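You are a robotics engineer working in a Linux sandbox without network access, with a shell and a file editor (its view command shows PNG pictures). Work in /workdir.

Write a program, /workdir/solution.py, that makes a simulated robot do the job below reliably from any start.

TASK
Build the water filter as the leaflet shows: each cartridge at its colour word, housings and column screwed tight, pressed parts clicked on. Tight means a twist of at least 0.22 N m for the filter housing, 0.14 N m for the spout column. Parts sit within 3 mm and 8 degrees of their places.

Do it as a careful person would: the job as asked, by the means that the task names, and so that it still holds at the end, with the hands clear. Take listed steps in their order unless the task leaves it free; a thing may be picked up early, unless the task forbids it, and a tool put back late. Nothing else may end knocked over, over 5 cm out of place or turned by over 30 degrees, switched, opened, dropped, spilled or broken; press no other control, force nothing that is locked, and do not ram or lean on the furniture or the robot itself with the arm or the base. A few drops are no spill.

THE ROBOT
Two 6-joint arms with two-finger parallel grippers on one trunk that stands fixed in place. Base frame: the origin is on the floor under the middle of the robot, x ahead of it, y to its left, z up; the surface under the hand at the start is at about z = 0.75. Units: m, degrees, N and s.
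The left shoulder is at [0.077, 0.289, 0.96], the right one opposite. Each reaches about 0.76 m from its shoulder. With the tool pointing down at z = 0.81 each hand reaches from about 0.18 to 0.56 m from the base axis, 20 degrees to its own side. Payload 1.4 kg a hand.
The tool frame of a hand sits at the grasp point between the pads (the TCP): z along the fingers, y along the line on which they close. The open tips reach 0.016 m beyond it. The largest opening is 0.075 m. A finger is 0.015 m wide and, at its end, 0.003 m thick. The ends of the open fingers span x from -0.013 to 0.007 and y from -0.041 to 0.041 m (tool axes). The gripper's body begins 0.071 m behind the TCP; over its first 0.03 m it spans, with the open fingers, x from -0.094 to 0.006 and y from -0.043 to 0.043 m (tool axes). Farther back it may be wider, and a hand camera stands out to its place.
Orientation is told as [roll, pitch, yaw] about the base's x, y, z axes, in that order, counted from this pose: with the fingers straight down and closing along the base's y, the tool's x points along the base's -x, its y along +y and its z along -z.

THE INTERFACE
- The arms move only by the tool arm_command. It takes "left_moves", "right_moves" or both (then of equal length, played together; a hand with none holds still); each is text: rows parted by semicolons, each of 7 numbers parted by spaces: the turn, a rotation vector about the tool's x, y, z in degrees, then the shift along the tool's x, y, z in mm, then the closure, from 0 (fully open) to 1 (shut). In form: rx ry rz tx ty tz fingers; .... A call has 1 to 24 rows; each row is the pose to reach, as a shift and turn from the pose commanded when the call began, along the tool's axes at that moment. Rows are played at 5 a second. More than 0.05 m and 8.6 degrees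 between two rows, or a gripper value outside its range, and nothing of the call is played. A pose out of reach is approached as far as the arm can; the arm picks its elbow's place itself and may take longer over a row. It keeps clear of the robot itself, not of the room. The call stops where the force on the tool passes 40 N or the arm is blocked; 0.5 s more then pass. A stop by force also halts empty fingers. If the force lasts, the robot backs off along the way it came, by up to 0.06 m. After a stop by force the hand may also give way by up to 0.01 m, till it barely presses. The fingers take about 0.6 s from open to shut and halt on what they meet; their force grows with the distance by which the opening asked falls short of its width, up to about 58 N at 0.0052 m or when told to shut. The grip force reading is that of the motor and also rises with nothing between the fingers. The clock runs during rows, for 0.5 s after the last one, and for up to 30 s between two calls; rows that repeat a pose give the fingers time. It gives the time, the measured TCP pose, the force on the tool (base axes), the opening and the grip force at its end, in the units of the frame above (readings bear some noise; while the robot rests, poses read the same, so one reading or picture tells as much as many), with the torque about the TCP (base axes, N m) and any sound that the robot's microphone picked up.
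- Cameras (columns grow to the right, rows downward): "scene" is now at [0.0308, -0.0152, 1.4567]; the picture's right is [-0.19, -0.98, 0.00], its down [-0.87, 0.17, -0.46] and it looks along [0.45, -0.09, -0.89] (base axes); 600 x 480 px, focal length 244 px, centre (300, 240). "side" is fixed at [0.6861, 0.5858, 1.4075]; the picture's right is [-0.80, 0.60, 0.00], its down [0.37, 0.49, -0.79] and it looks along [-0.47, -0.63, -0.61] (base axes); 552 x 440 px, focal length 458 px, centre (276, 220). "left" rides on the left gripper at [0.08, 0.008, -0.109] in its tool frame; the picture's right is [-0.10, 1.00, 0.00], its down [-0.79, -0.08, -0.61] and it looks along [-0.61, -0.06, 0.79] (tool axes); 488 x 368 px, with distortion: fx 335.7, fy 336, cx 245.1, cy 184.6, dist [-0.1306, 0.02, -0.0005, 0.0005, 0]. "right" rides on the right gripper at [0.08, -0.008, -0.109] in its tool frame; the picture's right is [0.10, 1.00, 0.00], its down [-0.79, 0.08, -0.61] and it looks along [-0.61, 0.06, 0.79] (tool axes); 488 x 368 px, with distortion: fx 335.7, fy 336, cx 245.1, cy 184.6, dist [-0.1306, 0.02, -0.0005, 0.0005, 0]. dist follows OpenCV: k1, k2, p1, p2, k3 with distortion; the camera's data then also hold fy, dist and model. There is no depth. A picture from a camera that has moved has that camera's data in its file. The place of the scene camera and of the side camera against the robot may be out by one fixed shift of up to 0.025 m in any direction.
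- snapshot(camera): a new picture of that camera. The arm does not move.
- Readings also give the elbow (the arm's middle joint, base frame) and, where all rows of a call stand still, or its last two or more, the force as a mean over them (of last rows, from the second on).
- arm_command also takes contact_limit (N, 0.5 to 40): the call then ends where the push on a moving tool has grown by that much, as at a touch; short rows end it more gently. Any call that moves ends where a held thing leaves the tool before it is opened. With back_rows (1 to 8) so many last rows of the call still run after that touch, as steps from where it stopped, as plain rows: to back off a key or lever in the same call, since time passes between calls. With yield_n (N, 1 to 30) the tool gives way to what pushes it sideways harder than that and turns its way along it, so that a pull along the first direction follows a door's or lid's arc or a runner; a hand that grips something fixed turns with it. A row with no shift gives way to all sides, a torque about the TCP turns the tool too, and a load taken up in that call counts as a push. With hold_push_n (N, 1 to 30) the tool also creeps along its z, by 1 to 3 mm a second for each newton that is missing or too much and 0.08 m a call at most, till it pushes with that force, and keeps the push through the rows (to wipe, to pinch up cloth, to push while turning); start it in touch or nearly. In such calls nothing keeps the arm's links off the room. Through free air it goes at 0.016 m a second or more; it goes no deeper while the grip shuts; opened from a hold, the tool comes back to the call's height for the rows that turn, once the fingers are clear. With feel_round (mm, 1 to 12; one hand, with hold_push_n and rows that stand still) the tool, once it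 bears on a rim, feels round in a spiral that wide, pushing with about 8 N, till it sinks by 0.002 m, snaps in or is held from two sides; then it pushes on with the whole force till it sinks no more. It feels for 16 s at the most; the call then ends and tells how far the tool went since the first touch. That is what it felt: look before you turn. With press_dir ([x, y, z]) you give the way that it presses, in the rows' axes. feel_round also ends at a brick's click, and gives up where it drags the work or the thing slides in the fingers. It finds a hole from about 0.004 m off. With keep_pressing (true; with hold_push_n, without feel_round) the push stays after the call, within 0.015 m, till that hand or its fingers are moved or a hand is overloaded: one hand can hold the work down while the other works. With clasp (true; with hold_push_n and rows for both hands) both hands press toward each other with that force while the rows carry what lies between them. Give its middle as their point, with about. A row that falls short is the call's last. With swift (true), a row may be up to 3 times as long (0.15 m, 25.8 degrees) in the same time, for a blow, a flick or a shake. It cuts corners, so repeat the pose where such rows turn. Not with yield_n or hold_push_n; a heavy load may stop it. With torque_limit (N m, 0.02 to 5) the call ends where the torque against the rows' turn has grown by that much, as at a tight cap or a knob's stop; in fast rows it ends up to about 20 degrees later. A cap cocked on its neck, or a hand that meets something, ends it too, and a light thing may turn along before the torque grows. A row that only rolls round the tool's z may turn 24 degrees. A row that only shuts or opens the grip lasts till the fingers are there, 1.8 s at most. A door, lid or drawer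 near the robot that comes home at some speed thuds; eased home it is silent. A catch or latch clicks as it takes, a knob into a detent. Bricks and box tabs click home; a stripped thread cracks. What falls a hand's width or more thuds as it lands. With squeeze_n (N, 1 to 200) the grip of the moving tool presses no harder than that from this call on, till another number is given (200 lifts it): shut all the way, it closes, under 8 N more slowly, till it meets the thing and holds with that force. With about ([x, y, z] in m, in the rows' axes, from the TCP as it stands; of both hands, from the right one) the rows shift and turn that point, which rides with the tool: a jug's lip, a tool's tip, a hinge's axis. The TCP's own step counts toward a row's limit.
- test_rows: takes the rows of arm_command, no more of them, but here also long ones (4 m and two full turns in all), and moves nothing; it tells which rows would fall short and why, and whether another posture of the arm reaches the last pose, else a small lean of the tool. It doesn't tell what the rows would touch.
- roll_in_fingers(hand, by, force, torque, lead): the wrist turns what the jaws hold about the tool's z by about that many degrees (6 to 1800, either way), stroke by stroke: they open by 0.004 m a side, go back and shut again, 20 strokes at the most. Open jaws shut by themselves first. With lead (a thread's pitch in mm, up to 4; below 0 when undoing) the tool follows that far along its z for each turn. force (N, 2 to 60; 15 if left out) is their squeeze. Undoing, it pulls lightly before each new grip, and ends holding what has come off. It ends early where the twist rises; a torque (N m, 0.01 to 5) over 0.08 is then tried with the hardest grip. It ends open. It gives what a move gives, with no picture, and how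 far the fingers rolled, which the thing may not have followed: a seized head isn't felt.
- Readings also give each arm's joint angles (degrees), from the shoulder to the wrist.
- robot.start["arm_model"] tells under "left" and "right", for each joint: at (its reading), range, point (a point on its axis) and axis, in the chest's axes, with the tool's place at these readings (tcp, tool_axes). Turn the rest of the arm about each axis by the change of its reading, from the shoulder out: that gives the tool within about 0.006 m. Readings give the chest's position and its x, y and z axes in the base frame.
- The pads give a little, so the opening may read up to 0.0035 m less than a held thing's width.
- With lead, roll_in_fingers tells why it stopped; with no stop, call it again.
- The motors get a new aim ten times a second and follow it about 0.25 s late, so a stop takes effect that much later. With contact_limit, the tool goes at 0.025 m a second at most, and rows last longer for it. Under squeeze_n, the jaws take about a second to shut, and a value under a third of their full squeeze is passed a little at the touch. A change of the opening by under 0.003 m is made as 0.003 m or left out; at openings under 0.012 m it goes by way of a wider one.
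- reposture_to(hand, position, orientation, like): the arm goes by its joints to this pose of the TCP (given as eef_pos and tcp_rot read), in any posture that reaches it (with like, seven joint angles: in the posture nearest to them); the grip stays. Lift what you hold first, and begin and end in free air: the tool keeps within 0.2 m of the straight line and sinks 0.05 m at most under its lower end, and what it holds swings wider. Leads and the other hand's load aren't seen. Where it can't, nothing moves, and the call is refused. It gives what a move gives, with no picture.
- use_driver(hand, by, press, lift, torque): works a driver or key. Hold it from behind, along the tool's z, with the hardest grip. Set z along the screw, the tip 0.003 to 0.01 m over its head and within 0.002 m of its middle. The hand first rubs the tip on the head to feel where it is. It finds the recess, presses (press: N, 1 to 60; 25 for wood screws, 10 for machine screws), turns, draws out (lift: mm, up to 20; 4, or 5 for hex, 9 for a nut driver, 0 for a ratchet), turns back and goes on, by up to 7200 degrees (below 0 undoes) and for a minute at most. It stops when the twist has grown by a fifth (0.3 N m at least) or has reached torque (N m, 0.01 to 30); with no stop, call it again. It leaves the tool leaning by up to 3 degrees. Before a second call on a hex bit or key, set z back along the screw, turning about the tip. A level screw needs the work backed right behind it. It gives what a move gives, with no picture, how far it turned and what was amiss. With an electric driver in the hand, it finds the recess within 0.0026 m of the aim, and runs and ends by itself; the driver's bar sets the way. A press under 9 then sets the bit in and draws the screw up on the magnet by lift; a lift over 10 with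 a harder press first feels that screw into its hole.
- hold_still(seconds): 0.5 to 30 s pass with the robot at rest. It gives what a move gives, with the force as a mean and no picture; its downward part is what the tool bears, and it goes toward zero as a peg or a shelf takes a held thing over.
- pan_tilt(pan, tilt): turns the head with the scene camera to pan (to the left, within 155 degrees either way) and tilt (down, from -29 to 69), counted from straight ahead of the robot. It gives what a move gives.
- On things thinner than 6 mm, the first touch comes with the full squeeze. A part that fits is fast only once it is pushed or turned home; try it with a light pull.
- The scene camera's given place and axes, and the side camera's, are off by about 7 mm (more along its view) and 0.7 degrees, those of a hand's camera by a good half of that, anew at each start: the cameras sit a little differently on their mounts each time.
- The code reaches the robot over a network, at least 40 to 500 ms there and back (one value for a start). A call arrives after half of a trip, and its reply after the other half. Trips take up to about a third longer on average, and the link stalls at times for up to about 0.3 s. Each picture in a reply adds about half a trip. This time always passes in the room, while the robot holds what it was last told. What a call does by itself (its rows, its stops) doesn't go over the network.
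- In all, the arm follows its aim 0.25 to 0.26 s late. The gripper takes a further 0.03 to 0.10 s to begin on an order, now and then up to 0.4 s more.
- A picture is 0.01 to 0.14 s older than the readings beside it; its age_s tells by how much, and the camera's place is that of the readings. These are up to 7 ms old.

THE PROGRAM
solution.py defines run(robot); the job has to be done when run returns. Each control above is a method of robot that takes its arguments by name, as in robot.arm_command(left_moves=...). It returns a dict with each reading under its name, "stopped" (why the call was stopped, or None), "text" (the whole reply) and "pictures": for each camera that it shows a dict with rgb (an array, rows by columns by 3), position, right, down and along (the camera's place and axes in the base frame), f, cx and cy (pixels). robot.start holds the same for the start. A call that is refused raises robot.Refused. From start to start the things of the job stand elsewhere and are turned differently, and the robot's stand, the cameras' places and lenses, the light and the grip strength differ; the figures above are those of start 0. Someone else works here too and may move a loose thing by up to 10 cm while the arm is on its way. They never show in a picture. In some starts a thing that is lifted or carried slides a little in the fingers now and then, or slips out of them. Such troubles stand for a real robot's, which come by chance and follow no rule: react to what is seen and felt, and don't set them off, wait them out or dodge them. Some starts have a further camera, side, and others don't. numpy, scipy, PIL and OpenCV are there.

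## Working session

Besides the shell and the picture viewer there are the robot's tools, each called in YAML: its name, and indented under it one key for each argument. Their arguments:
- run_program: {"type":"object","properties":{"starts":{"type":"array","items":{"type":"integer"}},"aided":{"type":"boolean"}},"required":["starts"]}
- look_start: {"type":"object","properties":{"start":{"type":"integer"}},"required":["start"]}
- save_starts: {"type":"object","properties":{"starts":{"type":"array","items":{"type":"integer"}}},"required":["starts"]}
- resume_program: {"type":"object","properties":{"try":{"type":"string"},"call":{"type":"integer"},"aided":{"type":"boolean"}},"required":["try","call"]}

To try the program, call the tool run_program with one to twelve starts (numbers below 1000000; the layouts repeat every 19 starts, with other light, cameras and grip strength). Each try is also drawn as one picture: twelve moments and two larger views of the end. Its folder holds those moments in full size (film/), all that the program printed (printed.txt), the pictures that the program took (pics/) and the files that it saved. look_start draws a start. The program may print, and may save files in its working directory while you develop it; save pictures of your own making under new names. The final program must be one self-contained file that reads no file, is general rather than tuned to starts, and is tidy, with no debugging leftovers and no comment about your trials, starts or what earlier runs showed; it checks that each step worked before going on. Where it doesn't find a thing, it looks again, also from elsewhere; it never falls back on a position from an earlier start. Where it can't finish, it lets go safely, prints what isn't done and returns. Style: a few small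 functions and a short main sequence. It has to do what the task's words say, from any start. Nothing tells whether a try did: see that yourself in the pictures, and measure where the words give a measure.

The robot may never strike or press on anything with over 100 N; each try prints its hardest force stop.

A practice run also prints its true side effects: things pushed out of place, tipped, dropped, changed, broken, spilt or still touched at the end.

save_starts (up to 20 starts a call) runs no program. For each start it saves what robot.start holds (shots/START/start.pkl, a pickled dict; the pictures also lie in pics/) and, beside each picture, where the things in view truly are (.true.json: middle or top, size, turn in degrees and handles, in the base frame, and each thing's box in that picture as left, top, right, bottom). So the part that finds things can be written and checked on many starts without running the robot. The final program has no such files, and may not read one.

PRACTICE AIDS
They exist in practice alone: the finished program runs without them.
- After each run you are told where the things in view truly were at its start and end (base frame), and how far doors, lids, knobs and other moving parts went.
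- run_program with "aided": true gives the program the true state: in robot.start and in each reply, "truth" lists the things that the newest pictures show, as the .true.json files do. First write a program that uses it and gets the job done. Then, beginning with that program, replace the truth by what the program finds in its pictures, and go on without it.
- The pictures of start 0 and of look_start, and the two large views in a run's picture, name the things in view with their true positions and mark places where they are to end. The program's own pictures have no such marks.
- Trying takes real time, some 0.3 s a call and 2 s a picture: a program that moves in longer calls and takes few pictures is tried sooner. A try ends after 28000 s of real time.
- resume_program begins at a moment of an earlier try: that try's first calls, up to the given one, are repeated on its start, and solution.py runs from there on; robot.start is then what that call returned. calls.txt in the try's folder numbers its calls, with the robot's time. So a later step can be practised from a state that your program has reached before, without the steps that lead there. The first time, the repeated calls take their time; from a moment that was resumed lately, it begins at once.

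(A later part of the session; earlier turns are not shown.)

```bash
cd /workdir && cat src/j_skills.py src/k_job.py
```

```text
# ---------------------------------------------------------------- picking and putting

def sightings(bench, hand, thing):
    """Views of a thing: from where the hand is, and then from other sides."""
    middle = thing.pose()[:3, 3] + UP * thing.shape.height / 2
    for T in itertools.chain([None], itertools.islice(bench.vantages(hand, middle), 3)):
        if T is not None:
            bench.move(hand, T)
        view = hand.look()
        if bench.on_base(middle):
            bench.see_base(view)
        yield view


def locate(bench, view, thing, shifts=()):
    """Notes where the view shows a loose thing. True if it does."""
    def standing(T, z):
        return T if ring else flat(*T[:2, 3], z, heading(T)) @ frame(turn(1, rad(thing.part.lean)))

    old, ring = thing.pose(), thing.kind == 'seal'
    thing.put(standing(old, TABLE + DECK if bench.on_base(old[:3, 3]) else TRAY))
    doubt = spread((7, 7, 1), (5, 5, 2.5)) if ring else spread((.3, .3, 1), (5, 5, 1.8))
    T, quality = bench.measure(view, thing, doubt, shifts)
    seen = quality >= (.33 if thing.kind in ('column', 'strainer', 'elbow', 'seal') else SEEN)
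    thing.put(standing(T, T[2, 3]) if seen else old)
    return seen


def holds(hand, grip):
    return -3 * MM < hand.width - grip.width < 2.2 * MM


def pick_up(bench, hand, thing, grip):
    """Grips a thing from above, and lifts it."""
    if apart(hand.pose(), thing.pose() @ grip.frame) > 12 * MM or differ(hand.pose(), thing.pose() @ grip.frame, 200, 15):
        bench.move(hand, raised(thing.pose() @ grip.frame, clear_of(thing, grip)))
    hand.go(raised(thing.pose() @ grip.frame, 10 * MM), step=15 * MM)
    hand.go(thing.pose() @ grip.frame, step=5 * MM, free=False)
    if thing.kind != 'seal' and locate(bench, hand.look(), thing) and differ(hand.pose(), thing.pose() @ grip.frame, 3.5, 5):
        hand.go(thing.pose() @ grip.frame, step=5 * MM, free=False)
    say('   at grasp', deg(inv(thing.pose() @ grip.frame) @ hand.pose()))
    if not differ(hand.pose(), thing.pose() @ grip.frame, 9, 8):
        hand.jaws(0, 6 if thing.kind == 'seal' else 2, squeeze_n=thing.part.squeeze)
    say('   width %.1f of %.1f' % (hand.width*1000, grip.width*1000))
    if not holds(hand, grip):
        thing.failed.append(hand.pose())
        if hand.width < grip.width / 2:
            bench.lose(thing)
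        withdraw(hand, thing, grip)
        raise Mishap(f'the fingers missed the {thing.kind}')
    if thing.kind not in ('seal', 'spout') and not bench.on_base(thing.pose()[:3, 3]):
        bench.vacant.append(thing.pose()[:3, 3])
    hand.load, hand.grip = thing, grip
    thing.put(thing.pose(), hand.pose)
    thing.local[1, 3] -= carry(thing.local, (0, WALL * MM * (thing.kind == 'seal'), grip.level))[1]
    gripped = hand.pose()
    lifted = raised(gripped, min(clear_of(thing, grip), 35 * MM))
    hand.go(lifted, step=10 * MM)
    say('   lag %.1f' % ((lifted[2,3]-hand.pose()[2,3])*1000))
    if thing.kind == 'seal' and lifted[2, 3] - hand.pose()[2, 3] > 7.5 * MM:
        hand.go(gripped, step=3 * MM, free=False)
        thing.failed.append(hand.pose())
        let_go(hand, thing.pose(), world)
        raise Mishap('the tray came up with the seal')
    if thing.shape.tall:
        with contextlib.suppress(Mishap):
            inspect(bench, hand)
    if hand.grip.level > grip.level + 8 * MM:
        say('   SLID %.1f' % ((hand.grip.level-grip.level)*1000))
        hand.go(hand.nearest(raised(hand.pose(), hand.grip.level - grip.level)), step=10 * MM)


def withdraw(hand, thing, grip):
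    """Eases off, opens and rises clear of the thing."""
    hand.play(hand.q)
    hand.jaws(grip.width + ROOM)
    hand.go(hand.nearest(raised(hand.pose(), clear_of(thing, grip))), step=12 * MM)


def let_go(hand, T, carrier):
    thing, hand.load = hand.load, None
    thing.put(T, carrier)
    withdraw(hand, thing, hand.grip)


def in_fingers(bench, view, thing, grip):
    """The pose of a held thing that has either kept its place in the fingers or slid, and how well that suits the view."""
    def shifts(depth):
        ahead = unit(np.cross(view.tool[:3, 1], UP))
        return np.array([ahead * x + UP * z for x in np.arange(-7.5, 8, 1.5) for z in np.arange(1.5, -depth, -1.5)]) * MM

    if thing.kind == 'seal':
        kept, slid = bench.measure(view, thing, spread(4, 3)), bench.measure(view, thing, spread(12, 7), grid(15, 2 * MM))
        return slid if slid[1] > 1.35 * kept[1] or kept[1] < SEEN else kept
    lean, depth = (2.5, min((thing.shape.height - grip.level) / MM, 54)) if thing.shape.tall else (1, 5)
    kept = bench.measure(view, thing, spread((.7, 1 if thing.shape.keyed else lean, 1), (2.5, 1.5, 2), grip.level), shifts(2))
    slid = bench.measure(view, thing, spread((1, 7, 1), (3, 1.5, depth / 2), grip.level), shifts(depth))
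    gain = np.subtract(*(agreement(view, thing.shape, T, level=True)[0] for T, _ in (slid, kept)))
    lower = slid[0][2, 3] < kept[0][2, 3] + 2 * MM
    return slid if lower and gain > .15 and slid[1] > kept[1] or kept[1] < SEEN and gain > 0 else kept


def inspect(bench, hand):
    """Looks how the held thing lies in the fingers. Gives the view."""
    thing, view = hand.load, hand.look()
    T, quality = in_fingers(bench, view, thing, hand.grip)
    if quality < SEEN or not holds(hand, hand.grip):
        raise Mishap(f'the {thing.kind} does not lie well in the fingers')
    level = hand.grip.level + thing.pose()[2, 3] - T[2, 3]
    thing.put(T)
    hand.grip = hand.grip._replace(frame=inv(thing.local), level=level)
    return view


def put_down(bench, hand, T):
    """Stands the held thing at the pose T."""
    bench.move(hand, hand.holding(raised(T, 20 * MM)))
    with contextlib.suppress(Mishap):
        inspect(bench, hand)
    hand.go(hand.holding(raised(T, 10 * MM)), hand.holding(raised(T, -5 * MM)), step=4 * MM, free=False)
    say('   put down', deg(inv(T) @ hand.load.pose()))
    let_go(hand, flat(*hand.load.pose()[:2, 3], T[2, 3], heading(T)), world)


def fetch(bench, kind, seat):
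    """Gets a part of this kind into a hand that can take it to the seat, if need be by way of a spot between."""
    for _ in range(10):
        things = bench.loose(kind)
        target = seat_site(bench, things[0], seat)
        thing = min(things, key=lambda thing: min(plan(bench, grips(kind), Site(bench, thing, thing.pose()), target).cost, 20)
                    + 30 * apart(thing.pose(), target.T))
        total, (_, hand, grip, poses), direct = plan_transfer(bench, thing, target)
        if total == np.inf:
            bench.lose(thing)
            raise Mishap(f'no hand can get at the {kind}')
        say('  plan', kind, (thing.pose()[:3,3]*1000).round(), '%.1f'%total, hand.side, 'direct' if direct else 'RELAY', about(poses[0] @ grip.frame), about(poses[1] @ grip.frame), 'level %d'%round(grip.level*1000))
        thing.put(poses[0])
        hand.opening = min(grip.width + ROOM, OPEN)
        bench.move(hand, raised(poses[0] @ grip.frame, clear_of(thing, grip)))
        if not any(locate(bench, view, thing, grid(15, 2 * MM)) for view in sightings(bench, hand, thing)):
            say('  NOT THERE')
            bench.lose(thing)
        elif not differ(poses[0], thing.pose(), 9, 12) and Site(bench, thing, thing.pose()).cost(hand, grip, thing.pose()) < total + 6:
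            pick_up(bench, hand, thing, grip)
            if direct:
                return hand
            put_down(bench, hand, poses[1])
    raise Mishap(f'the {kind} could not be fetched')


def recover(bench, keep):
    """After a mishap: gets the hands clear, and puts down what they still hold unless it is to be kept."""
    for hand in bench.hands:
        thing = hand.load
        if thing:
            thing.failed.append(hand.pose())
        hand.play(hand.q)
        if thing and not holds(hand, hand.grip):
            bench.lose(thing)
        if not hand.load:
            hand.jaws(max(hand.width + ROOM * (hand.opening < hand.width), hand.opening))
        for _ in range(8):
            if clearance(hand.pose(), hand.balls(), bench.obstacles(hand)) < 5 * MM:
                hand.go(hand.nearest(raised(hand.pose(), 25 * MM)), step=12 * MM)
        if hand.load and not keep:
            plans = [Site(bench, thing, T).best(hand, hand.grip) for T in free_spots(bench, thing)]
            put_down(bench, hand, min(plans, key=lambda plan: plan[0])[1])


# ---------------------------------------------------------------- mounting

# Where to feel for a hole, along and across the hand's heading.
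SEARCH = np.array([(1.7 * (i + j % 2 / 2), 1.5 * j, 0) for i in range(-5, 6) for j in range(-3, 4)]) * MM
ROCKING = (0, 0), (0, 4), (0, -4), (4, 0), (-4, 0), (0, 0)
PRESSED = {'elbow': 21, 'knob': 26, 'spout': 18}
# The thread's lead, and the twist to tighten it to, as read with the joints' friction in it.
THREADS = {'housing': (3 * MM, .5), 'column': (2 * MM, .42)}
SLEEVES = 'cap', *PRESSED, *THREADS
TURNS, FIRST_TURN = 3 * 360, 45
COLLAR = Shape([(0, 14, 23, CLEAR)])
ASKEW = frame(turn(0, rad(-16.5)), (0, MM, 7.5 * MM)), frame(turn(0, rad(-22)), (0, 3 * MM, 8.5 * MM))
PINCHES = [wall_grip(24, .5, pitch, turn + off, (off / 15) ** 2)._replace(width=8 * MM)
           for pitch in PITCHES for turn in (0, 180) for off in (0, 15, -15, 30, -30, 45, -45)]


def seat_site(bench, thing, seat):
    T = bench.rig.base() @ seat
    tops = [other.top() - T[2, 3] for other in bench.things if other is not thing and other.under(T, thing.shape)]
    rise = max(tops + [thing.part.entry * MM]) + 12 * MM
    return Site(bench, thing, T, rise, range(4 if thing.kind in THREADS else 1), PRESSED.get(thing.kind, 0))


def approach(bench, hand, seat):
    """Brings the held thing over its seat. Gives the pose that it is to have, as the camera sees it from there."""
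    thing, sure = hand.load, False
    for _ in range(4):
        site = seat_site(bench, thing, seat)
        cost, T = site.best(hand, hand.grip)
        if cost == np.inf:
            break
        goal, local = hand.holding(raised(T, site.rise)), inv(bench.rig.base()) @ T
        bench.move(hand, goal)
        view = inspect(bench, hand)
        sure |= bench.see_base(view)
        T = bench.rig.base() @ local
        for support in bench.things:
            if support.mounted and support.shape.height > 50 * MM and apart(support.pose(), T) < 15 * MM:
                seen, quality = bench.measure(view, support, spread(.4, (1.5, 1.5, 1)), grid(7, 2 * MM))
                if quality >= SEEN:
                    T, sure = frame(p=(seen - support.pose())[:3] @ [0, 0, support.shape.height, 1]) @ T, True
        if not sure:
            bench.find_base(hand)
            sure = True
        elif not differ(goal, hand.holding(raised(T, site.rise)), 7, 5):
            return T
    raise Mishap(f'the {thing.kind} could not be brought to its place')


def feel_in(hand, T):
    """Gives, one after the other, poses near T over which the held thing seems to go in. As the camera errs most along
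    its line of sight, the height at which the rim is felt tells on which side the hole is, and how high the seat."""
    part, axes = hand.load.part, turn(2, heading(hand.pose() @ frame(DOWN)))
    depth, needed = {'housing': (4, -7), 'column': (7, 3.3)}.get(hand.load.kind, (8, 3.3))
    offsets, rims, rise = list(SEARCH), [], 0
    for _ in range(14):
        likeliest = np.clip(.85 * (np.median(rims) - .8 * MM), -4 * MM, 4 * MM) if rims and needed > 0 else 0
        offset = offsets.pop(norm(np.subtract(offsets, [likeliest, 0, 0]) * [1, 1.4, 1], axis=1).argmin())
        seat = frame(p=axes @ offset + UP * rise) @ T
        say('     offset', offset[:2]*1000)
        felt = hand.peck(raised(seat, part.entry * MM), depth * MM)
        if felt > needed * MM:
            yield seat
        rims.append(felt - rise)
        rise = np.clip(-rims[0] - MM, 0, 5 * MM) * (needed > 0)
        hand.go(hand.holding(raised(seat, (part.entry + 7) * MM)), step=5 * MM, free=False)
    raise Mishap(f'the {hand.load.kind} did not go in')


def set_in(hand, T):
    """Lowers the held thing onto its seat near the pose T, till it rests there. Gives that seat."""
    hand.heard, entry = '', hand.load.part.entry * MM
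    needed = min(entry / 2 + MM, 1 if hand.load.kind in SLEEVES else hand.grip.level - 2.5 * MM)
    for seat in feel_in(hand, T):
        hand.go(hand.holding(seat), step=4 * MM, free=False)
        height = hand.push(seat, 2.3)
        say('    pushed', deg(inv(seat) @ hand.load.pose()))
        if entry - height > needed or 'snap' in hand.heard:
            return seat


def press_on(hand, seat):
    """Pushes the held thing ever harder till it clicks."""
    most = PRESSED[hand.load.kind]
    pushes = [(force, 0, 0) for force in np.linspace(3, most, 5)[1:]] + [(most + 4, *lean) for lean in ROCKING]
    for force, *lean in pushes:
        if 'snap' not in hand.heard:
            hand.push(seat @ twist([*rad(lean), 0, 0, 0, 0]), force)
            say('    push %.0f'%force, lean, '%.1f'%(hand.height_over(seat)*1000), hand.heard, hand.robot.last[hand.side+'_ft_force'], hand.robot.last[hand.side+'_ft_torque'])
    hand.push(seat, 0)
    say('    eased', deg(inv(seat) @ hand.load.pose()))
    if 'snap' not in hand.heard:
        raise Mishap(f'the {hand.load.kind} did not click')


def swing(hand, T, G, first, last, step=7, **options):
    """Turns the tool, whose pose in the frame T is G, clockwise round T's upright from one angle to another.
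    Gives the angle reached, and whether a twist stopped it."""
    angles = np.linspace(first, last, int(abs(last - first) / step) + 2)[1:]
    poses = [T @ flat(0, 0, 0, -rad(angle)) @ G for angle in angles]
    stopped = hand.follow(poses, free=last < first, swift=step > 8, **options)
    return -np.degrees(heading(inv(T) @ hand.pose() @ inv(G))), stopped


def start_thread(hand, T):
    """Turns the held thing onto its thread till a pull shows that it has caught."""
    for seat in feel_in(hand, T):
        height = hand.push(seat, 2)
        swing(hand, raised(seat, height - 2 * MM), hand.grip.frame, 0, FIRST_TURN)
        turned = seat @ flat(0, 0, 0, -rad(FIRST_TURN))
        lift = hand.push(turned, -3) - height
        say('    thread height %.1f lift %.1f'%(height*1000, lift*1000))
        if lift < 5 * MM:
            hand.push(turned, 0)
            hand.load.turned = FIRST_TURN
            return
        swing(hand, raised(seat, height + lift), hand.grip.frame, FIRST_TURN, 0)


def tighten(hand, T, G, first, last, torque):
    """Turns on in small steps till the twist at rest is this high. Gives the angle reached, and whether it is."""
    for aim in np.arange(first + 2, last + 1, 2):
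        angle, _ = swing(hand, T, G, aim - 1, aim, rest=2)
        say('      static %.0f %.1f'%(aim-first,angle-first), hand.torque, hand.heard)
        if hand.torque >= torque:
            break
    return angle, hand.torque >= torque


def screw_home(bench, thing, seat):
    """Turns a thing down its thread stroke by stroke, and tightens it slowly."""
    (lead, torque), base = THREADS[thing.kind], bench.rig.base
    hand, grip, start, span = plan_strokes(bench, thing)
    say('  strokes', hand.side, about(start @ grip.frame), span, 'level %d'%round(grip.level*1000))
    hand.opening = min(grip.width + ROOM, OPEN)
    above = raised(start @ grip.frame, clear_of(thing, grip))
    bench.move(hand, above)
    found = (bench.measure(view, thing, spread(.3, (1.5, 1.5, 3)), grid(11, 2 * MM)) for view in sightings(bench, hand, thing))
    axis = next((T for T, quality in found if quality >= SEEN), None)
    low = flat(*(thing.pose() if axis is None else axis)[:2, 3], (base() @ seat)[2, 3], heading(start))
    angle, snug = 0, False
    if differ(hand.pose(), above, 15, 8):
        bench.move(hand, above)
    hand.go(raised(low, lead * max(TURNS - thing.turned, 0) / 360) @ grip.frame, step=10 * MM)
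    for _ in range(2 * TURNS // span):
        T = raised(low, lead * max(TURNS - thing.turned, 0) / 360)
        first = min(angle, max(span / 2 - 15, 0)) if snug else 0
        swing(hand, T, grip.frame, angle, first, 15)
        hand.jaws(0, squeeze_n=58 if snug else 20)
        if not holds(hand, grip):
            if axis is None:
                bench.lose(thing)
            raise Mishap(f'the fingers missed the {thing.kind}')
        if snug:
            angle, stopped = tighten(hand, T, grip.frame, first, min(first + 32, span), torque)
        elif thing.turned + span < TURNS - 40:
            angle, stopped = swing(hand, T, grip.frame, first, span, 13)
        else:
            angle, stopped = swing(hand, T, grip.frame, first, span, torque_limit=.15)
        thing.turned += angle - first
        say('    stroke', snug, '%.0f..%.0f'%(first, angle), 'turned %.0f'%thing.turned, stopped, hand.robot.last[hand.side+'_ft_torque'], deg(inv(T) @ hand.pose() @ inv(grip.frame))[3:], hand.heard)
        if snug and stopped:
            withdraw(hand, thing, grip)
            return check_seated(bench, hand, thing, seat)
        snug = stopped
        hand.opening = grip.width + ROOM
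    raise Mishap(f'the {thing.kind} did not come tight')


def low_side(view, seat):
    """How surely a seal is round the collar at the seat, and the heading of its low side if it hangs askew there."""
    ring, eye, found = circle(UP * 2.3 * MM, WALL * MM, 0, 48)[0], carry(inv(seat), view.pose[:3, 3]), []
    for angle, askew in (None, None), *itertools.product(rad(range(0, 360, 15)), ASKEW):
        points = ring if angle is None else carry(flat(0, 0, 0, angle) @ askew, ring)
        pixels, seen = view.sight(points, seat)
        seen &= COLLAR.visible(points, eye)
        found.append((sample(likeness(view, BLACK), pixels)[seen].sum() / 255 / (seen.sum() + 1), angle))
    say('    seal flat %.2f'%found[0][0], 'hang %.2f %.0f'%(max(found[1:])[0], np.degrees(max(found[1:])[1])))
    return max(found, key=lambda one: one[0])


def lay_seal(hand, T):
    """Lowers the held seal over its collar till the fingertips are at the rim."""
    tips = carry(hand.holding(T), np.array([(6.5, 0, 16), (-6, 0, 16)]) * MM)[:, 2].min()
    low = hand.holding(raised(T, T[2, 3] - MM - tips))
    hand.go(raised(low, 12 * MM), low, step=3 * MM, free=False)
    say('    release', deg(inv(T) @ hand.load.pose()))


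def settle_seal(bench, hand, thing):
    """Where a seal hangs askew on its collar, pinches its low side to the collar and lifts that till it falls."""
    for _ in range(4):
        found = (low_side(view, thing.pose()) for view in sightings(bench, hand, thing))
        sure, angle = next((one for one in found if one[0] > .5), (0, None))
        if not sure:
            bench.lose(thing)
        if angle is None:
            break
        _, hand, grip, poses = plan(bench, PINCHES, Site(bench, thing, thing.pose() @ flat(0, 0, 0, angle), 35 * MM, keyed=True))
        hand.opening = grip.width + ROOM
        say('    pinch', hand.side, about(poses[0] @ grip.frame))
        bench.move(hand, raised(poses[0] @ grip.frame, 35 * MM))
        hand.go(poses[0] @ grip.frame, step=4 * MM, free=False)
        hand.jaws(0, 6, squeeze_n=3)
        say('    width %.1f'%(hand.width*1000), deg(inv(poses[0] @ grip.frame) @ hand.pose()), SEALS(thing))
        hand.go(raised(hand.pose(), 26 * MM), step=3 * MM, free=False, until='left the tool')
        say('    width %.1f'%(hand.width*1000), deg(inv(poses[0] @ grip.frame) @ hand.pose()), SEALS(thing))
        hand.jaws(grip.width + ROOM)
        hand.go(raised(poses[0] @ grip.frame, 40 * MM), step=10 * MM)
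    if angle is not None or not sure:
        raise Mishap('the seal did not lie down round its collar')
    thing.mounted = True


def check_seated(bench, hand, thing, seat):
    """Looks, if need be from several sides, whether a thing sits on its seat. Gives how far it is turned, in degrees."""
    thing.put(bench.rig.base() @ seat, bench.rig.base)
    hidden = -1 if thing.kind in SLEEVES else thing.part.entry * MM
    for view in sightings(bench, hand, thing):
        T, quality = bench.measure(view, thing, spread(1, (1.5, 1.5, 2)), grid(5, 2 * MM), hidden)
        angle = heading(inv(thing.pose()) @ T)
        if quality >= SEEN and not differ(T, swivelled(thing.pose(), angle), 4.5, 7):
            thing.mounted = True
            return np.degrees(angle)
    bench.lose(thing)
    raise Mishap(f'the {thing.kind} was not seen on its seat')


def turn_back(bench, hand, thing, angle):
    """Turns a thing that the hand has just mounted clockwise by this angle."""
    T, grip = thing.pose(), hand.grip
    start = swivelled(T, rad(angle / 2)) @ grip.frame
    bench.move(hand, raised(start, clear_of(thing, grip)))
    hand.go(start, step=5 * MM, free=False)
    hand.jaws(0, squeeze_n=30)
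    say('    turn back %.1f'%angle, swing(hand, T, grip.frame, -angle / 2, angle / 2, 2, torque_limit=.3), hand.torque, hand.width)
    withdraw(hand, thing, grip)


def mount(bench, kind, seat):
    """Puts a part of this kind on its seat, or goes on with one that is on the way there."""
    started = [thing for thing in bench.things if thing.kind == kind and thing.carrier == bench.rig.base and not thing.mounted]
    if started and kind in THREADS:
        return screw_home(bench, started[0], seat)
    if started and kind == 'seal':
        return settle_seal(bench, bench.nearer(started[0].pose()[:3, 3]), started[0])
    hand = next((hand for hand in bench.hands if hand.load), None) or fetch(bench, kind, seat)
    thing, T = hand.load, approach(bench, hand, seat)
    if kind == 'seal':
        lay_seal(hand, T)
        let_go(hand, raised(bench.rig.base() @ seat, -thing.part.seat * MM), bench.rig.base)
        say('    truth', SEALS(thing))
        return settle_seal(bench, hand, thing)
    if kind in THREADS:
        start_thread(hand, T)
        let_go(hand, raised(bench.rig.base() @ seat, 3 * THREADS[kind][0]), bench.rig.base)
        return screw_home(bench, thing, seat)
    T = set_in(hand, T)
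    if kind in PRESSED:
        press_on(hand, T)
    let_go(hand, bench.rig.base() @ seat, bench.rig.base)
    for _ in range(3):
        angle = check_seated(bench, hand, thing, seat)
        if not thing.shape.keyed or abs(angle) < 5:
            break
        turn_back(bench, hand, thing, angle)


# ---------------------------------------------------------------- the job

def leaflet(rig):
    """The parts and their places on the base, in the leaflet's order."""
    colours = 'white cartridge', 'black cartridge', 'orange cartridge'
    sockets = sorted(range(3), key=lambda k: carry(rig.base(), SOCKETS[k])[1])
    return ([('seal', SOCKETS[k]) for k in sockets] + [(colours[k], SOCKETS[k]) for k in sockets]
            + [(kind, SOCKETS[k]) for kind in ('cap', 'housing') for k in sockets]
            + [('strainer', INLET), ('limiter', OUTLET), ('elbow', INLET), ('column', OUTLET), ('knob', PIN), ('spout', OUTLET)])


def persist(bench, action, *arguments):
    """Does a step, and tries again after a mishap."""
    for attempt in range(6):
        try:
            if attempt:
                recover(bench, keep=attempt % 2 or arguments[:1] == ('spout',))
            return action(bench, *arguments)
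        except Mishap as mishap:
            say('  MISHAP', mishap)
            trouble = mishap
    raise Unfinished(trouble)


def run(robot):
    bench, steps = Bench(robot), None
    try:
        persist(bench, Bench.take_stock)
        steps = leaflet(bench.rig)
        while steps:
            kind, place = steps[0]
            mark(bench, steps)
            persist(bench, mount, kind, flat(*place + UP * PARTS[kind].seat * MM, -np.pi / 2))
            steps.pop(0)
    except Unfinished as trouble:
        print(f'Stopped: {trouble}. Not mounted:', ', '.join(kind for kind, _ in steps) if steps else 'all parts')
        with contextlib.suppress(Mishap):
            recover(bench, keep=False)
    for hand in bench.hands:
        with contextlib.suppress(Mishap):
            hand.go(*bench.route(hand, hand.parking))
```

```bash
cd /workdir && cat src/c_view.py src/d_rig.py src/dev.py; cut -c1-200 src/b_words.py; cat off.py t54.py
```

```text
# ---------------------------------------------------------------- pictures

class View:
    """A hand camera's picture, the pose it was taken from and, for each pixel, how far out nothing is in the way."""

    def __init__(self, picture, pose):
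        self.rgb = cv2.GaussianBlur(picture['rgb'].astype(np.float32), (0, 0), .6)
        self.grey = np.log(self.rgb.mean(2) + 15)
        self.focal, self.centre = ([float(picture[key]) for key in keys] for keys in (('f', 'fy'), ('cx', 'cy')))
        self.lens = [float(k) for k in picture['dist'][:2]]
        self.pose, self.maps, self.gripper = pose, {}, []
        self.mask()

    def project(self, points, T=np.eye(4), shifts=None):
        """Pixels of points that are given in the frame T; with shifts of that frame, a row for each."""
        seen = np.moveaxis(carry(inv(self.pose) @ T, points), -1, 0)
        if shifts is not None:
            seen = np.add(seen[:, None], (shifts @ self.pose[:3, :3]).T[..., None], dtype=np.float32)
        x, y = np.clip(seen[:2] / np.maximum(seen[2], MM), -3, 3)
        r2 = x * x + y * y
        bulge = 1 + r2 * (self.lens[0] + self.lens[1] * r2)
        return np.stack([v * bulge * f + c for v, f, c in zip((x, y), self.focal, self.centre)], -1)

    def range(self, points):
        return np.hypot(points[..., 0] - self.pose[0, 3], points[..., 1] - self.pose[1, 3])

    def mask(self, bodies=()):
        """Takes the gripper and these convex bodies, given by their corners, as all that is in the way."""
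        self.free = np.full(self.grey.shape, 9, np.float32)
        covers = [(self.range(corners).min() + 2 * MM, self.project(corners)) for corners in bodies
                  if carry(inv(self.pose), corners)[:, 2].min() > .01]
        for reach, pixels in sorted(covers, key=lambda cover: -cover[0]) + [(0, pixels) for pixels in self.gripper]:
            hull = cv2.convexHull(pixels.round().astype(np.int32))
            cv2.fillConvexPoly(self.free, hull, float(reach))
            cv2.polylines(self.free, [hull], True, float(reach), 6)

    def sight(self, points, T=np.eye(4), shifts=None):
        """Pixels of these points, and which of them are in sight."""
        pixels = self.project(points, T, shifts)
        places = carry(T, points) if shifts is None else (T[:3, 3] + shifts)[:, None]
        free = sample(self.free, pixels, cv2.INTER_NEAREST, cv2.BORDER_CONSTANT) > self.range(places)
        return pixels, free & ~behind_trunk(self.pose[:3, 3], places)

    def normals(self, outline, T):
        """The way out across each point of an outline, in the picture."""
        points, along, outward, _ = outline
        pixels = self.project(points, T)
        normal = unit(self.project(points + along * 1e-4, T) - pixels)[:, ::-1] * [1, -1]
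        return normal * np.sign(((self.project(points + outward * 1e-4, T) - pixels) * normal).sum(1, keepdims=True))

    def lettering(self, T, half, step):
        """The fine detail round the origin of T's plane, seen square on, and where that is in sight."""
        u, v = np.meshgrid(*(np.arange(-round(h / step), round(h / step) + 1) * step for h in half))
        pixels, seen = self.sight(np.dstack([u, v, 0 * u]), T)
        patch = sample(self.grey, pixels)
        return patch - cv2.GaussianBlur(patch, (0, 0), 3 * MM / step), seen

    def edges(self, outline, T, reach):
        """Seeks each point of an outline across its edge. Gives the pixel, the normal there and the contrast."""
        (pixels, seen), normal, cue = self.sight(outline[0], T), self.normals(outline, T), outline[3]
        steps = np.arange(-reach - 1, reach + 1.1, .25)
        profile = sample(self.rgb, pixels[:, None] + steps[:, None] * normal[:, None], cv2.INTER_CUBIC)
        change = (profile[:, 6:] - profile[:, :-6]) / (profile.mean((1, 2), keepdims=True) + 15)
        rise = np.where(cue.any(1)[:, None], (change * cue[:, None]).sum(2), norm(change, axis=2))
        best = (rise * (1 - .3 * (steps[3:-3] / reach) ** 2)).argmax(1)
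        rows = np.arange(len(best))
        for _ in range(3):
            best = np.clip(best, 1, rise.shape[1] - 2)
            best += np.stack([rise[rows, best + k] for k in (-1, 0, 1)]).argmax(0) - 1
        found = pixels + steps[best + 3, None] * normal
        inside = (best > 0) & (best < rise.shape[1] - 1)
        return found, normal, np.where(seen, np.maximum(rise[rows, best], 0) * inside, np.nan)


def sample(image, pixels, mode=cv2.INTER_LINEAR, border=cv2.BORDER_REPLICATE):
    grid = np.asarray(pixels, np.float32).reshape(-1, pixels.shape[-2], 2)
    return cv2.remap(image, grid, None, mode, borderMode=border).reshape(pixels.shape[:-1] + image.shape[2:])


def circle(centre, radius, cue, count=36):
    """Outline of a level circle: points, tangents, outward directions and the change of colour going outward."""
    angle = np.arange(count) * 2 * np.pi / count
    out = np.c_[np.cos(angle), np.sin(angle), 0 * angle]
    return centre + radius * out, out[:, [1, 0, 2]] * [-1, 1, 0], out, np.ones((count, 3)) * cue


def join(outlines):
    return tuple(np.vstack(column) for column in zip(*outlines))


def adjust(view, T, doubt, match, reaches, guess=None):
    """Fits the pose T of a thing to what match() finds of it in the picture, within the covariance doubt.
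    Gives the twist that corrects T, its covariance and the last misses in pixels."""
    x, prior = untwist(inv(T) @ (T if guess is None else guess)), inv(doubt)
    for reach in reaches:
        points, pixels, normals, weights = match(T @ twist(x), reach)

        def miss(x):
            return ((view.project(points, T @ twist(x)) - pixels) * normals).sum(1)

        for scale in np.linspace(max(reach / 2, .5), max(reach / 6, .5), 4):
            misses = miss(x)
            J = np.array([(miss(x + d * 1e-6) - misses) / 1e-6 for d in np.eye(6)])
            weighted = J * weights / (scale ** 2 + misses ** 2)
            left = inv(prior + weighted @ J.T)
            x = x - left @ (prior @ x + weighted @ misses)
    return x, left, miss(x)


def edge_matches(view, outline, T, reach):
    pixels, normals, contrast = view.edges(outline, T, reach)
    good = contrast > .05
    return outline[0][good], pixels[good], normals[good], np.minimum(contrast[good] / .3, 1) * .5


def peak(scores):
    """Height and place, finer than a cell, of the highest score."""
    y, x = np.unravel_index(scores[1:-1, 1:-1].argmax(), np.subtract(scores.shape, 2))
    near = scores[y:y + 3, x:x + 3]
    shift = [(a - c) / min(2 * (a + c - 2 * b), -1e-6) for a, b, c in (near[1], near[:, 1])]
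    return near[1, 1], np.array([x + 1, y + 1]) + np.clip(shift, -1, 1)


def read_labels(view, base, reach):
    """The place and the pixel of each word that is read within reach of its place on the base."""
    found = []
    for place, word in zip(LABELS, WORDS):
        rows, columns = word.shape
        patch, seen = view.lettering(base @ frame(p=place), np.array([columns - 1, rows - 1]) * MM / 8 + reach, MM / 4)
        score, at = peak(cv2.matchTemplate(patch, word, cv2.TM_CCOEFF_NORMED))
        x, y = at.round().astype(int)
        if score > (.65 if reach > 6 * MM else .72) and seen[y:y + rows, x:x + columns][6:-6, 6:-6].mean() > .9:
            shift = (at - np.subtract(patch.shape, (rows, columns))[::-1] / 2) * MM / 4
            found.append((place, view.project(place + [*shift, 0], base)))
    return found


def seek_base(view, headings):
    """Searches a whole picture for the collars and the print of the base. Gives the best score and pose."""
    ray = view.pose[:3, :3] @ unit(np.array([0, -.15, 1]))
    middle = view.pose[:3, 3] + ray * (TABLE + DECK - view.pose[2, 3]) / min(ray[2], -.4)
    grain = np.random.default_rng(0).normal(0, .012, (501, 501)).astype(np.float32)

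    def spun(image, degrees):
        return cv2.warpAffine(image, cv2.getRotationMatrix2D((250, 250), degrees, 1), image.shape)

    def likeness(patch, template):
        template = cv2.GaussianBlur(template.astype(np.float32), (0, 0), .8)
        scores = cv2.matchTemplate(patch + grain, template - cv2.GaussianBlur(template, (0, 0), 3), cv2.TM_CCOEFF_NORMED)
        scores = np.pad(np.maximum(scores - .25, 0), [(n // 2, (n - 1) // 2) for n in template.shape])
        return cv2.GaussianBlur(cv2.dilate(scores, np.ones((9, 9))), (0, 0), 3)

    deck, rims = (np.multiply(*view.lettering(flat(*middle[:2], TABLE + z), (.25, .25), MM)) for z in (DECK, .043))
    radius = norm(np.mgrid[-27:28, -27:28], axis=0)
    socket = likeness(rims, np.interp(radius, (19.5, 20.5, 22.5, 23.5), (0, 1, 1, .5)))
    port = likeness(rims, np.interp(radius[14:-14, 14:-14], (6.5, 7.5, 10, 11), (0, 1, 1, .6)))
    words = [np.pad(cv2.resize(word, None, fx=.25, fy=.25, interpolation=cv2.INTER_AREA), 3) for word in WORDS]
    best = (-1, None)
    for degrees in headings:
        maps = [likeness(spun(deck, degrees), word) * share for word, share in zip(words, (1, 1, 1, .5, .5))]
        maps += [spun(socket, degrees)] * 3 + [spun(port, degrees)] * 2
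        total = sum(cv2.warpAffine(m, np.c_[np.eye(2), -place[:2] / MM], m.shape)
                    for m, place in zip(maps, [*LABELS, *HOLES]))
        score, at = peak(total)
        if score > best[0]:
            best = score, flat(*middle[:2], TABLE, rad(degrees)) @ flat(*(at - 250) * MM, 0)
    return best


# ---------------------------------------------------------------- calibration

BRIGHTER = unit(np.ones(3))


def finger_outline():
    """The silhouette of the open fingers in the tool frame."""
    lines = []
    for side in (-1, 1):
        outer = [(7.4 - .08 * z, side * (37.5 + thick), z) for z, thick in ((10, 3), (4, 3.5), (-3, 4.2), (-10, 4.9))]
        inner = [(x, side * 37.5, z) for x, z in ((-10, 8.5), (-15, 2.5), (-21, -5.5), (-26, -13))]
        for line, out in ((outer, side), (inner, -side)):
            lines.append((np.array(line) * MM, unit(np.gradient(line, axis=0)), np.tile([0, out, 0], (4, 1))))
        tip = [(6.3, side * y, 13.7) for y in (38.8, 39, 39.2)]
        lines.append((np.array(tip) * MM, np.tile([0, 1, 0], (3, 1)), np.tile([1, 0, 1], (3, 1))))
    return join([(*line, np.tile(BRIGHTER, (len(line[0]), 1))) for line in lines])


def gripper_pieces(width):
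    """Corners, in the tool frame, of the convex pieces of the gripper that its camera sees."""
    def ring(side, z, near, far, thick):
        return [(x, side * (width / MM / 2 + y), z) for x in (near, far) for y in (0, thick)]

    rings = (14, 6.5, -6, 3), (-17, 9, -29, 6), (-52, 12, -54, 19), (-75, 12, -60, 24)
    pieces = [ring(side, *a) + ring(side, *b) for side in (-1, 1) for a, b in zip(rings, rings[1:])]
    pieces.append([(x, y, z) for x in (6, -60) for y in (-75, 75) for z in (-66.5, -80)])
    return np.array(pieces) * MM


def collar(hole):
    """The height and the inner and outer radius of the collar round a socket or a port."""
    return np.array((14, 20, 23) if hole[1] > 0 else (11.2, 6.9, 10.5)) * MM


RIMS = join([circle(hole + UP * collar(hole)[0], radius, cue, 36 if radius > 15 * MM else 18)
             for hole in HOLES for radius, cue in zip(collar(hole)[1:], (BRIGHTER, -BRIGHTER))])


class Rig:
    """Kalman filter for what the readings do not tell: for each arm the errors of its joints, of its root and of
    its camera's mount and a little play, and the place of the filter's base."""

    ARM = {'left': slice(0, 24), 'right': slice(24, 48)}
    ROOT = {'left': flat(.06, .3, .96), 'right': flat(.06, -.3, .96)}
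    PLAY = np.diag(spread(.12, .45))

    def __init__(self):
        self.forget()

    def forget(self):
        arm = np.r_[rad([1, 1.2, 1.2, 2, 2, 2]) ** 2, np.diag(spread(.6, 8)), np.diag(spread(.5, (4, 3, 5))), self.PLAY]
        self.x = np.zeros(51)
        self.P = np.diag(np.r_[arm, arm, .01, .01, .1])
        self.found = False
        for side in self.ARM:
            q = self.joints(side, tool((.35, self.ROOT[side][1, 3] / 2, .87), 10))
            self.pin(lambda x: self.tool(side, q, x)[:3, 3], 4 * MM)

    def tool(self, side, q, x=None):
        errors = (self.x if x is None else x)[self.ARM[side]]
        return self.ROOT[side] @ twist(errors[6:12]) @ forward(q + errors[:6]) @ twist(errors[18:])

    def joints(self, side, T):
        errors = self.x[self.ARM[side]]
        return inverse(inv(self.ROOT[side] @ twist(errors[6:12])) @ T @ inv(twist(errors[18:]))) - errors[:6]

    def mount(self, hand, x=None):
        return hand.mount @ twist((self.x if x is None else x)[self.ARM[hand.side]][12:18])

    def camera(self, hand, x=None):
        return self.tool(hand.side, hand.q, x) @ self.mount(hand, x)

    def base(self, x=None):
        x, y, yaw = (self.x if x is None else x)[48:]
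        return flat(x, y, TABLE, yaw)

    def loosen_base(self, millimetres, degrees):
        self.P[48:, 48:] += np.diag(np.diag(spread(degrees, millimetres))[[3, 4, 2]])

    def pin(self, figures, scatter=0):
        """Takes it as known, within this scatter, that these figures of the state have the values they now have."""
        H = np.array([(figures(self.x + d * 1e-6) - figures(self.x)) / 1e-6 for d in np.eye(len(self.x))]).T
        self.P -= self.P @ H.T @ inv(H @ self.P @ H.T + np.eye(len(H)) * scatter ** 2) @ H @ self.P

    def observe(self, view, sight, match, reaches, accept, guess=None):
        """Updates the state from a thing whose pose in the camera's frame is sight(state)."""
        x = self.x
        for reaches in reaches, reaches[-1:]:
            seen = sight(x)
            H = np.array([untwist(inv(seen) @ sight(x + d * 1e-6)) / 1e-6 for d in np.eye(len(x))]).T
            expected, doubt = view.pose @ seen @ twist(H @ (self.x - x)), H @ self.P @ H.T
            change, left, misses = adjust(view, expected, doubt, match, reaches, guess)
            if not accept(misses) or change @ inv(doubt) @ change > 50:
                return False
            gain = self.P @ H.T @ inv(doubt)
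            x, guess = self.x + gain @ change, expected @ twist(change)
        self.x, self.P = x, self.P - gain @ (doubt - left) @ gain.T
        return True

    def see_fingers(self, hand, view):
        outline = finger_outline()
        return self.observe(view, lambda x: inv(self.mount(hand, x)),
                            lambda T, reach: edge_matches(view, outline, T, reach), (16, 8, 4, 2),
                            lambda misses: (abs(misses) < 1.5).sum() >= len(outline[0]) - 1)

    def see_base(self, view, reaches=(8, 4, 2), guess=None):
        """Fits the base by its labels and its collars. True if it was seen well."""
        hand, labels = view.hand, []
        play = slice(self.ARM[hand.side].stop - 6, self.ARM[hand.side].stop)
        self.x[play] = self.P[play] = self.P[:, play] = 0
        self.P[play, play] = np.diag(self.PLAY)

        def match(T, reach):
            labels[:] = read_labels(view, T, (reach + 1) * MM)
            found = [([place, place], [pixel, pixel], np.eye(2), [3, 3]) for place, pixel in labels]
            if reach < 6 or not found:
                found.append(edge_matches(view, RIMS, T, reach))
            return tuple(np.concatenate(column) for column in zip(*found))

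        def accept(misses):
            close = abs(misses) < .7
            return (all(abs(misses[:2 * len(labels)]) < 1.5) and len(labels) + close.sum() / 25 > 2
                    and (labels or guess is None and close.mean() > .6))

        done = self.observe(view, lambda x: inv(self.camera(hand, x)) @ self.base(x), match, reaches, accept, guess)
        view.pose = self.camera(hand)
        self.found |= done
        return done

    def find_base(self, view):
        """Seeks the base in a picture whose tilt is in doubt. True if it was found; else also gives the likeliest place."""
        pose, known, best = view.pose, self.found, (0, None)
        headings = np.degrees(self.x[50]) + np.arange(-10, 11, 5) if known else range(0, 360, 5)
        for tilt in (0, 3, -3, 6, -6, 9, -9)[:7 if known else 3]:
            view.pose = tilted = pose @ frame(turn(0, rad(tilt)))
            score, base = seek_base(view, headings)
            view.pose, best = pose, max(best, (score, base), key=lambda found: found[0])
            if not known:
                self.x[48:] = *base[:2, 3], heading(base)
            if score > 1.3 and self.see_base(view, (12, 5, 3, 2), pose @ inv(tilted) @ base):
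                return True, self.base()
        return False, best[1]



import resource,pickle,time,traceback
np.set_printoptions(precision=1,suppress=True,linewidth=200)
LOG=[];_out=open('dev.txt','w');TIGHT=lambda *a:None;ONLY=None;STOP=None;BLOB=None;SPY=[]
def say(*a): print(*a,file=_out,flush=True)
def deg(T): x=untwist(T);return np.r_[np.degrees(x[:3]),x[3:]*1000].round(1)
def about(T):
    yaw=np.arctan2(T[1,1],T[0,1])-np.pi/2;z=turn(2,-yaw)@T[:3,2]
    return 'p%d y%d'%(round(np.degrees(np.arctan2(z[0],-z[2]))),round((np.degrees(yaw)+180)%360-180))
def extra(r):
    return {k:str(v)[:90] for k,v in r.items() if not(k.startswith(('left_','right_','chest','head','stopped')) or k in('text','time_s','truth','pictures') or 'allow a turn' in k or 'so far' in k)}
class Spy:
    def __init__(s,robot): s.r=robot;s.start=robot.start;s.Refused=robot.Refused;s.n=0;s.last=robot.start;s.truth=robot.start.get('truth',[]);SPY.append(s)
    def __getattr__(s,name):
        def call(**k):
            s.n+=1;r=getattr(s.r,name)(**k);s.truth=r.get('truth',s.truth)
            if name=='snapshot': s.pic=r['pictures'][k['camera']]
            else:
                s.last=r;o={a:b for a,b in k.items() if not a.endswith('_moves')}
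                LOG.append(('call',s.n,name,k,{a:b for a,b in r.items() if a not in('pictures','truth','text')}))
                if (r.get('stopped') and 'torque grew' not in r['stopped']) or extra(r): say('   #%d %.0fs'%(s.n,r['time_s']),o or '',(r.get('stopped') or '')[:90],extra(r) or '')
            return r
        return call
_look=Hand.look;_rgb=open('rgb.bin','wb')
def look(h):
    v=_look(h);v.n=h.robot.n;p=dict(h.robot.pic);rgb=p.pop('rgb');p['at']=_rgb.tell(),rgb.shape;_rgb.write(np.ascontiguousarray(rgb).tobytes());_rgb.flush();v.rec=dict(pic=p,q=h.q.copy(),mount=h.mount,x=h.rig.x.copy(),P=h.rig.P.copy(),width=h.width,truth=h.robot.truth,fits=[],things=[(t.kind,t.pose(),t.mounted) for t in BENCH[0].things])
    LOG.append(('snap',h.robot.n,h.side,v.rec));return v
Hand.look=look
def fitted(view,thing,T,quality,seen):
    view.rec['fits'].append((thing.kind,thing.pose(),T,quality,view.pose.copy()))
    say('    #%d fit'%view.n,thing.kind[:9],'held' if view.hand.load is thing else '','q %.2f seen %.2f'%(quality,seen),deg(inv(thing.pose())@T)[:3],((T-thing.pose())[:3,3]*1000).round(1),'z %.1f'%(T[2,3]*1000))
def TRUE(name,p):
    c=[t for t in SPY[0].truth if name in t['name']]
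    return min(c,key=lambda t:norm(np.array(t['centre'][:2])-p[:2])) if c else {}
def SEALS(thing): t=TRUE('seal',thing.pose()[:3,3]);return t and (t['tilt'],t['foot_top_z'])
VN={}
def VAR(hand,name,options):
    VN[name]=VN.get(name,int(abs(SPY[0].start['left_eef_pos'][0]*1e4+SPY[0].start['right_eef_pos'][1]*1e4)))+1;o=options[VN[name]%len(options)];say('    VAR',name,o);return o
BENCH=[];_init=Bench.__init__
def init(b,robot): _init(b,robot);BENCH.append(b)
Bench.__init__=init
HK=('asked','way','read','q','opening','trusted','aligned','aim','mount','width')
def mark(b,steps):
    n=SPY[0].n;car=lambda t:'base' if t.carrier==b.rig.base else 'world'
    th=lambda L:[(t.kind,car(t),t.local,t.mounted) for t in L]
    LOG.append(('mark',n,dict(x=b.rig.x.copy(),P=b.rig.P.copy(),hands=[{k:copy.deepcopy(getattr(h,k)) for k in HK} for h in b.hands],things=th(b.things),vacant=list(b.vacant),left=len(steps))))
    say('MARK',n,'t=%.0f'%SPY[0].last['time_s'],'step',19-len(steps) if not ONLY else 0,steps[0][0],'cpu %.0f'%time.process_time())
    if STOP and 19-len(steps)>=STOP: raise Unfinished('dev stop')
def restore(b,d):
    b.rig.x,b.rig.P,b.rig.found=d['x'].copy(),d['P'].copy(),True;b.vacant=list(d['vacant']);b.things=[]
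    for h,s in zip(b.hands,d['hands']): vars(h).update(s)
    for kind,car,local,mounted in d['things']:
        t=Thing(kind,local);t.carrier=b.rig.base if car=='base' else world;t.mounted=mounted;b.things.append(t)
_run=run
def run(robot):
    global leaflet
    spy=Spy(robot)
    if BLOB:
        spy.n,d,start=pickle.loads(zlib.decompress(base64.b85decode(BLOB)));spy.start=spy.last=start;_leaflet=leaflet
        Bench.take_stock=lambda b:restore(b,d);leaflet=lambda rig:_leaflet(rig)[-d['left']:]
    elif ONLY:
        _leaflet=leaflet;leaflet=lambda rig:[_leaflet(rig)[k-1] for k in ONLY]
    if not BLOB: LOG.append(('start',{k:v for k,v in robot.start.items() if k.startswith(('left_','right_','time'))}|{'pictures':{s:{k:v for k,v in robot.start['pictures'][s].items() if k!='rgb'} for s in('left','right')}}))
    try: _run(spy)
    except Exception: say(traceback.format_exc());print('EXC')
    say('END',spy.n,'t=%.0f'%spy.last['time_s'],'cpu %.0f'%time.process_time(),'rss',resource.getrusage(0).ru_maxrss//1000)
    if BLOB: LOG.append(('start',start))
    pickle.dump(LOG,open('log.pkl','wb'))

# ---------------------------------------------------------------- the base and its print

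DECK = 30 * MM
SOCKETS = [np.array([x, 26, 30]) * MM for x in (-82, 0, 82)]
INLET, OUTLET, PIN = (np.array([x, -38, 30]) * MM for x in (-41, 41, 100))
HOLES = [*SOCKETS, INLET, OUTLET]
LABELS = np.array([(-82, -11, 30), (0, -11, 30), (82, -11, 30), (-16, -42, 30), (16, -42, 30)]) * MM
# "1 WHITE", "2 BLACK", "3 ORANGE", "IN" and "OUT" as one strip of bits, four to the millimetre.
PRINT = (
    'c-pO2JC5T<5UoZ7+YXHF)WJaQBTP7f!1ht*2oow0L<$oq^aTv~DCS@ShdzRPuz^z=8<++Nw%@DfN2Ar+UXL3>0csXs{a#g3<X@b7ik*0oy|_jyaY'
    ';gBd-1Iu#Px0zn{#dqg+R1Y=bR)`gpUwD0l`sN3eyo$#jX73v!yr?4pzlc)G%#n-%<FSc@H}lJ`^D;>K-CMh0pbt7jb~_BSlsL#0X)D<B8+>id)Q'
    'CMbLL^!gyLOn&s9JQHY4F;k>7CP?6ZeJ{0jvPchKSh)^=MV?+Na9EGJBla{3Imhcr-6+@CsM7JXD<>q=4QHp*so#m{ATD^CZSv}t@A$X0WeN|7xf'
    'DPj~7CwAJ3PtqEY7G5cJ&B6gEQo8c_lxOUdNzFGW6gjg0}hYfApY1L0MZAzwfBwbDj@a&KJM{ID)$6Mn^wgLQtkp2w;qaL!Sqf{TLOLC*_H4%tR?'
    'Cb5?a9b2;GgEqvn7(QY23h`hJ9?+jvS+kv+k(ghvS1*3eEKJnGPE$iug9^{gX@loU)RQ#e(ou;=-ASbggDsKY~rI@|@kaswZC@9Cp^OtP`hP<;G|'
    'U_NAJ&p@z&V1NyHSzPzJfagaQub8I5kVxl4LTR#JslM>tuk5>Mj5C@lsrbZZofF#orNI;b^HzH{MrZ}LtG9UWj+x+~nfa3<7eSnUnI;Vprg%i|u0'
    '`s`dCo+>7@4C;oRDe^fR?0aEz1lLgnke(B(Rm>`oQah4qILq#SYI*4+>$b5R5J4Nwd$N&(s<*xPI>25<{(miLG^njrul2hofeMeKQ(NiV>O+sKZ!'
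    '%L<u&m_Pe(?j%)5X2sYdoFkm~xZ`nAA8lDcfAj4r>v1C~%UQ>p>j(yRv;xC-VP5Z^RYx0HD+c0#kdO^&;;_^WI6%!uF!@wH(2Jzb#JTx5%t3Do>&'
    'G1Ar5yzH1Diwx>*vs)Rq#hqn`wDTGQl1ZVC9ytiDcP~iTh88!%#J4p{9BrRq~nK3A3em^rLN1IZx_qT**eYcObc+(B?j0Kxx+kE-HBxXV_*ow!u@'
    'vYCiclho`=_IEZcz*xv6p5X+aiVvDYvqrlnQdIWC^%X4%q=NPFfikJmcPFKgFR+jV(nPjXXbbkE_p=QII(HY}n4!IM3n>^U)o&k*$sH)(f2&#;U0'
    'oy;>s6JD2=9+iqf{QgHEo=_S41Td3cX!?PscQjp*xPhimG<|#|djw!f{=cKk-?QT>8pl=1U7SS4-ybtCZPo5MGX})=(=aEyjM8ytfPUhTaN?J;#x'
    '&27QcM+PtUyT-Bd3!3=+>`<FX&WRI(2w8$TKN*u-d5uMK!gnZ<z2F?P@x%je(**Y44HiB)7>6J@sQ%n)T~a$<<E`Q$D(`nl{kozFJq6?|SWmd7AJ'
    '86$YvQ^SZHau6$V0fx0kk-W=<YFhji9fvfSmf6Coo#i1vo')
WORDS = np.unpackbits(np.frombuffer(zlib.decompress(base64.b85decode(PRINT)), np.uint8))[:597 * 41].reshape(-1, 41).T
WORDS = np.split(cv2.GaussianBlur(-WORDS.astype(np.float32), (0, 0), 2), [161, 322, 483, 532], axis=1)

import glob,pickle,time,sys,os,json
for f in sorted(glob.glob('/workdir/src/[a-z]_*.py')): exec(compile(open(f).read(),f,'exec'))
exec(open('/workdir/src/dev.py').read().replace("open('dev.txt','w')","sys.stdout").replace("open('rgb.bin','wb')","None"))
from vis import show,tile
np.set_printoptions(precision=3,suppress=True,linewidth=200)
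class H_: load=None
def rundir(run): return sorted(glob.glob(f'/workdir/runs/{run}*'))[-1] if not os.path.isdir(f'/workdir/runs/{run}') else f'/workdir/runs/{run}'
def load(run):
    L=pickle.load(open(rundir(run)+'/log.pkl','rb'))
    if os.path.exists(rundir(run)+'/rgb.bin'):
        m=np.memmap(rundir(run)+'/rgb.bin',np.uint8,'r')
        for l in L:
            if l[0]=='snap': a,sh=l[3]['pic']['at'];l[3]['pic']['rgb']=np.asarray(m[a:a+np.prod(sh)]).reshape(sh)
    return L
def mkview(l,x=None):
    d=l[3];rig=Rig();rig.x=(d.get('x2',d['x']) if x is None else x).copy();rig.P=d['P'].copy();h=H_();h.side=l[2];h.q=d['q'];h.mount=d['mount'];h.width=d['width']
    v=View(d['pic'],rig.camera(h));v.rig=rig;v.hand=h;v.tool=rig.tool(h.side,h.q);v.raw=d['pic']['rgb'];v.truth=d['truth'];v.n=l[1];v.side=l[2];v.fits=d.get('fits',[]);v.things=d.get('things',[]);v.rec={'fits':[]}
    v.gripper=v.project(gripper_pieces(h.width),v.tool);v.mask();v.q=h.q;v.tag=d.get('tag')
    return v
def views(run,ns=None): return [mkview(l) for l in load(run) if l[0]=='snap' and (ns is None or l[1] in ns)]
def benchof(v):
    b=Bench.__new__(Bench);b.rig=v.rig;b.things=[];b.vacant=[];b.phantoms=[];b.backdrop=[]
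    for k,T,m in v.things: t=Thing(k,T);t.mounted=m;b.things.append(t)
    return b
def label(im,t):
    im=np.ascontiguousarray(im);cv2.putText(im,str(t),(4,18),0,.6,(255,255,0),2);return im
def overlay(v):
    out=[]
    for kind,T0,T,q,pose in v.fits:
        p=v.pose;v.pose=pose;out.append((v.project(PARTS[kind].shape.outline(carry(inv(T),pose[:3,3]))[0],T),(255,0,255) if q>.2 else (255,255,0)));v.pose=p
    return out
def mosaic(V,cols=4,s=1,out='v/a.png',pts=overlay,box=None):
    tile([label(show(v.raw,None,s,box=box,gain=200/np.percentile(v.raw,97),pts=pts(v))[::-1,::-1],f'#{v.n}') for v in V],out,cols)
if __name__=='__main__':
    ns=set()
    for a in sys.argv[2].split(','): a=a.split('-');ns|=set(range(int(a[0]),int(a[-1])+1))
    V=views(sys.argv[1],ns);mosaic(V,int(sys.argv[3]) if len(sys.argv)>3 else min(4,len(V)),float(sys.argv[4]) if len(sys.argv)>4 else 1);print([v.n for v in V])
from off import *
import off
off.say=say=lambda *a:None
class Fake:
    def __init__(s,st): s.start=st
def state(run,n):
    L=load(run);st=[l for l in L if l[0]=='start'][0][1];b=Bench(Fake(st));m=[l for l in L if l[0]=='mark' and l[1]<=n][-1];restore(b,m[2])
    b.backdrop=backdrop(*b.rig.x[48:50]);return b,L
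if __name__=='__main__':
    b,L=state('029_start146',160);v=views('029_start146',[161])[0]
    th=[t for t in b.things if t.kind=='orange cartridge'][0];seat=flat(*SOCKETS[2],-np.pi/2)
    site=seat_site(b,th,seat);h=b.hands[1];g=[g for g in grips(th.kind) if about(g.frame).startswith('p55')][0]
    for G in(g.frame,inv(v.fits[0][1])@v.tool,inv(v.fits[0][2])@v.tool):
        g2=g._replace(frame=G);print(deg(inv(g.frame)@G))
        for yaw in h.azimuth(site.T[:3,3])+np.arange(-15,16,15):
            T=site.turned(g2,yaw);print('  ',site.cost(h,g2,T),np.degrees(h.joints(T@G)).round(),np.degrees(h.joints(raised(T@G,.078))).round(),clearance(T@G,gripper_balls(.055),site.beside))
    b,L=state('029_start144',216);print([(t.kind,t.pose()[:2,3]) for t in b.things if t.kind=='cap'])
```

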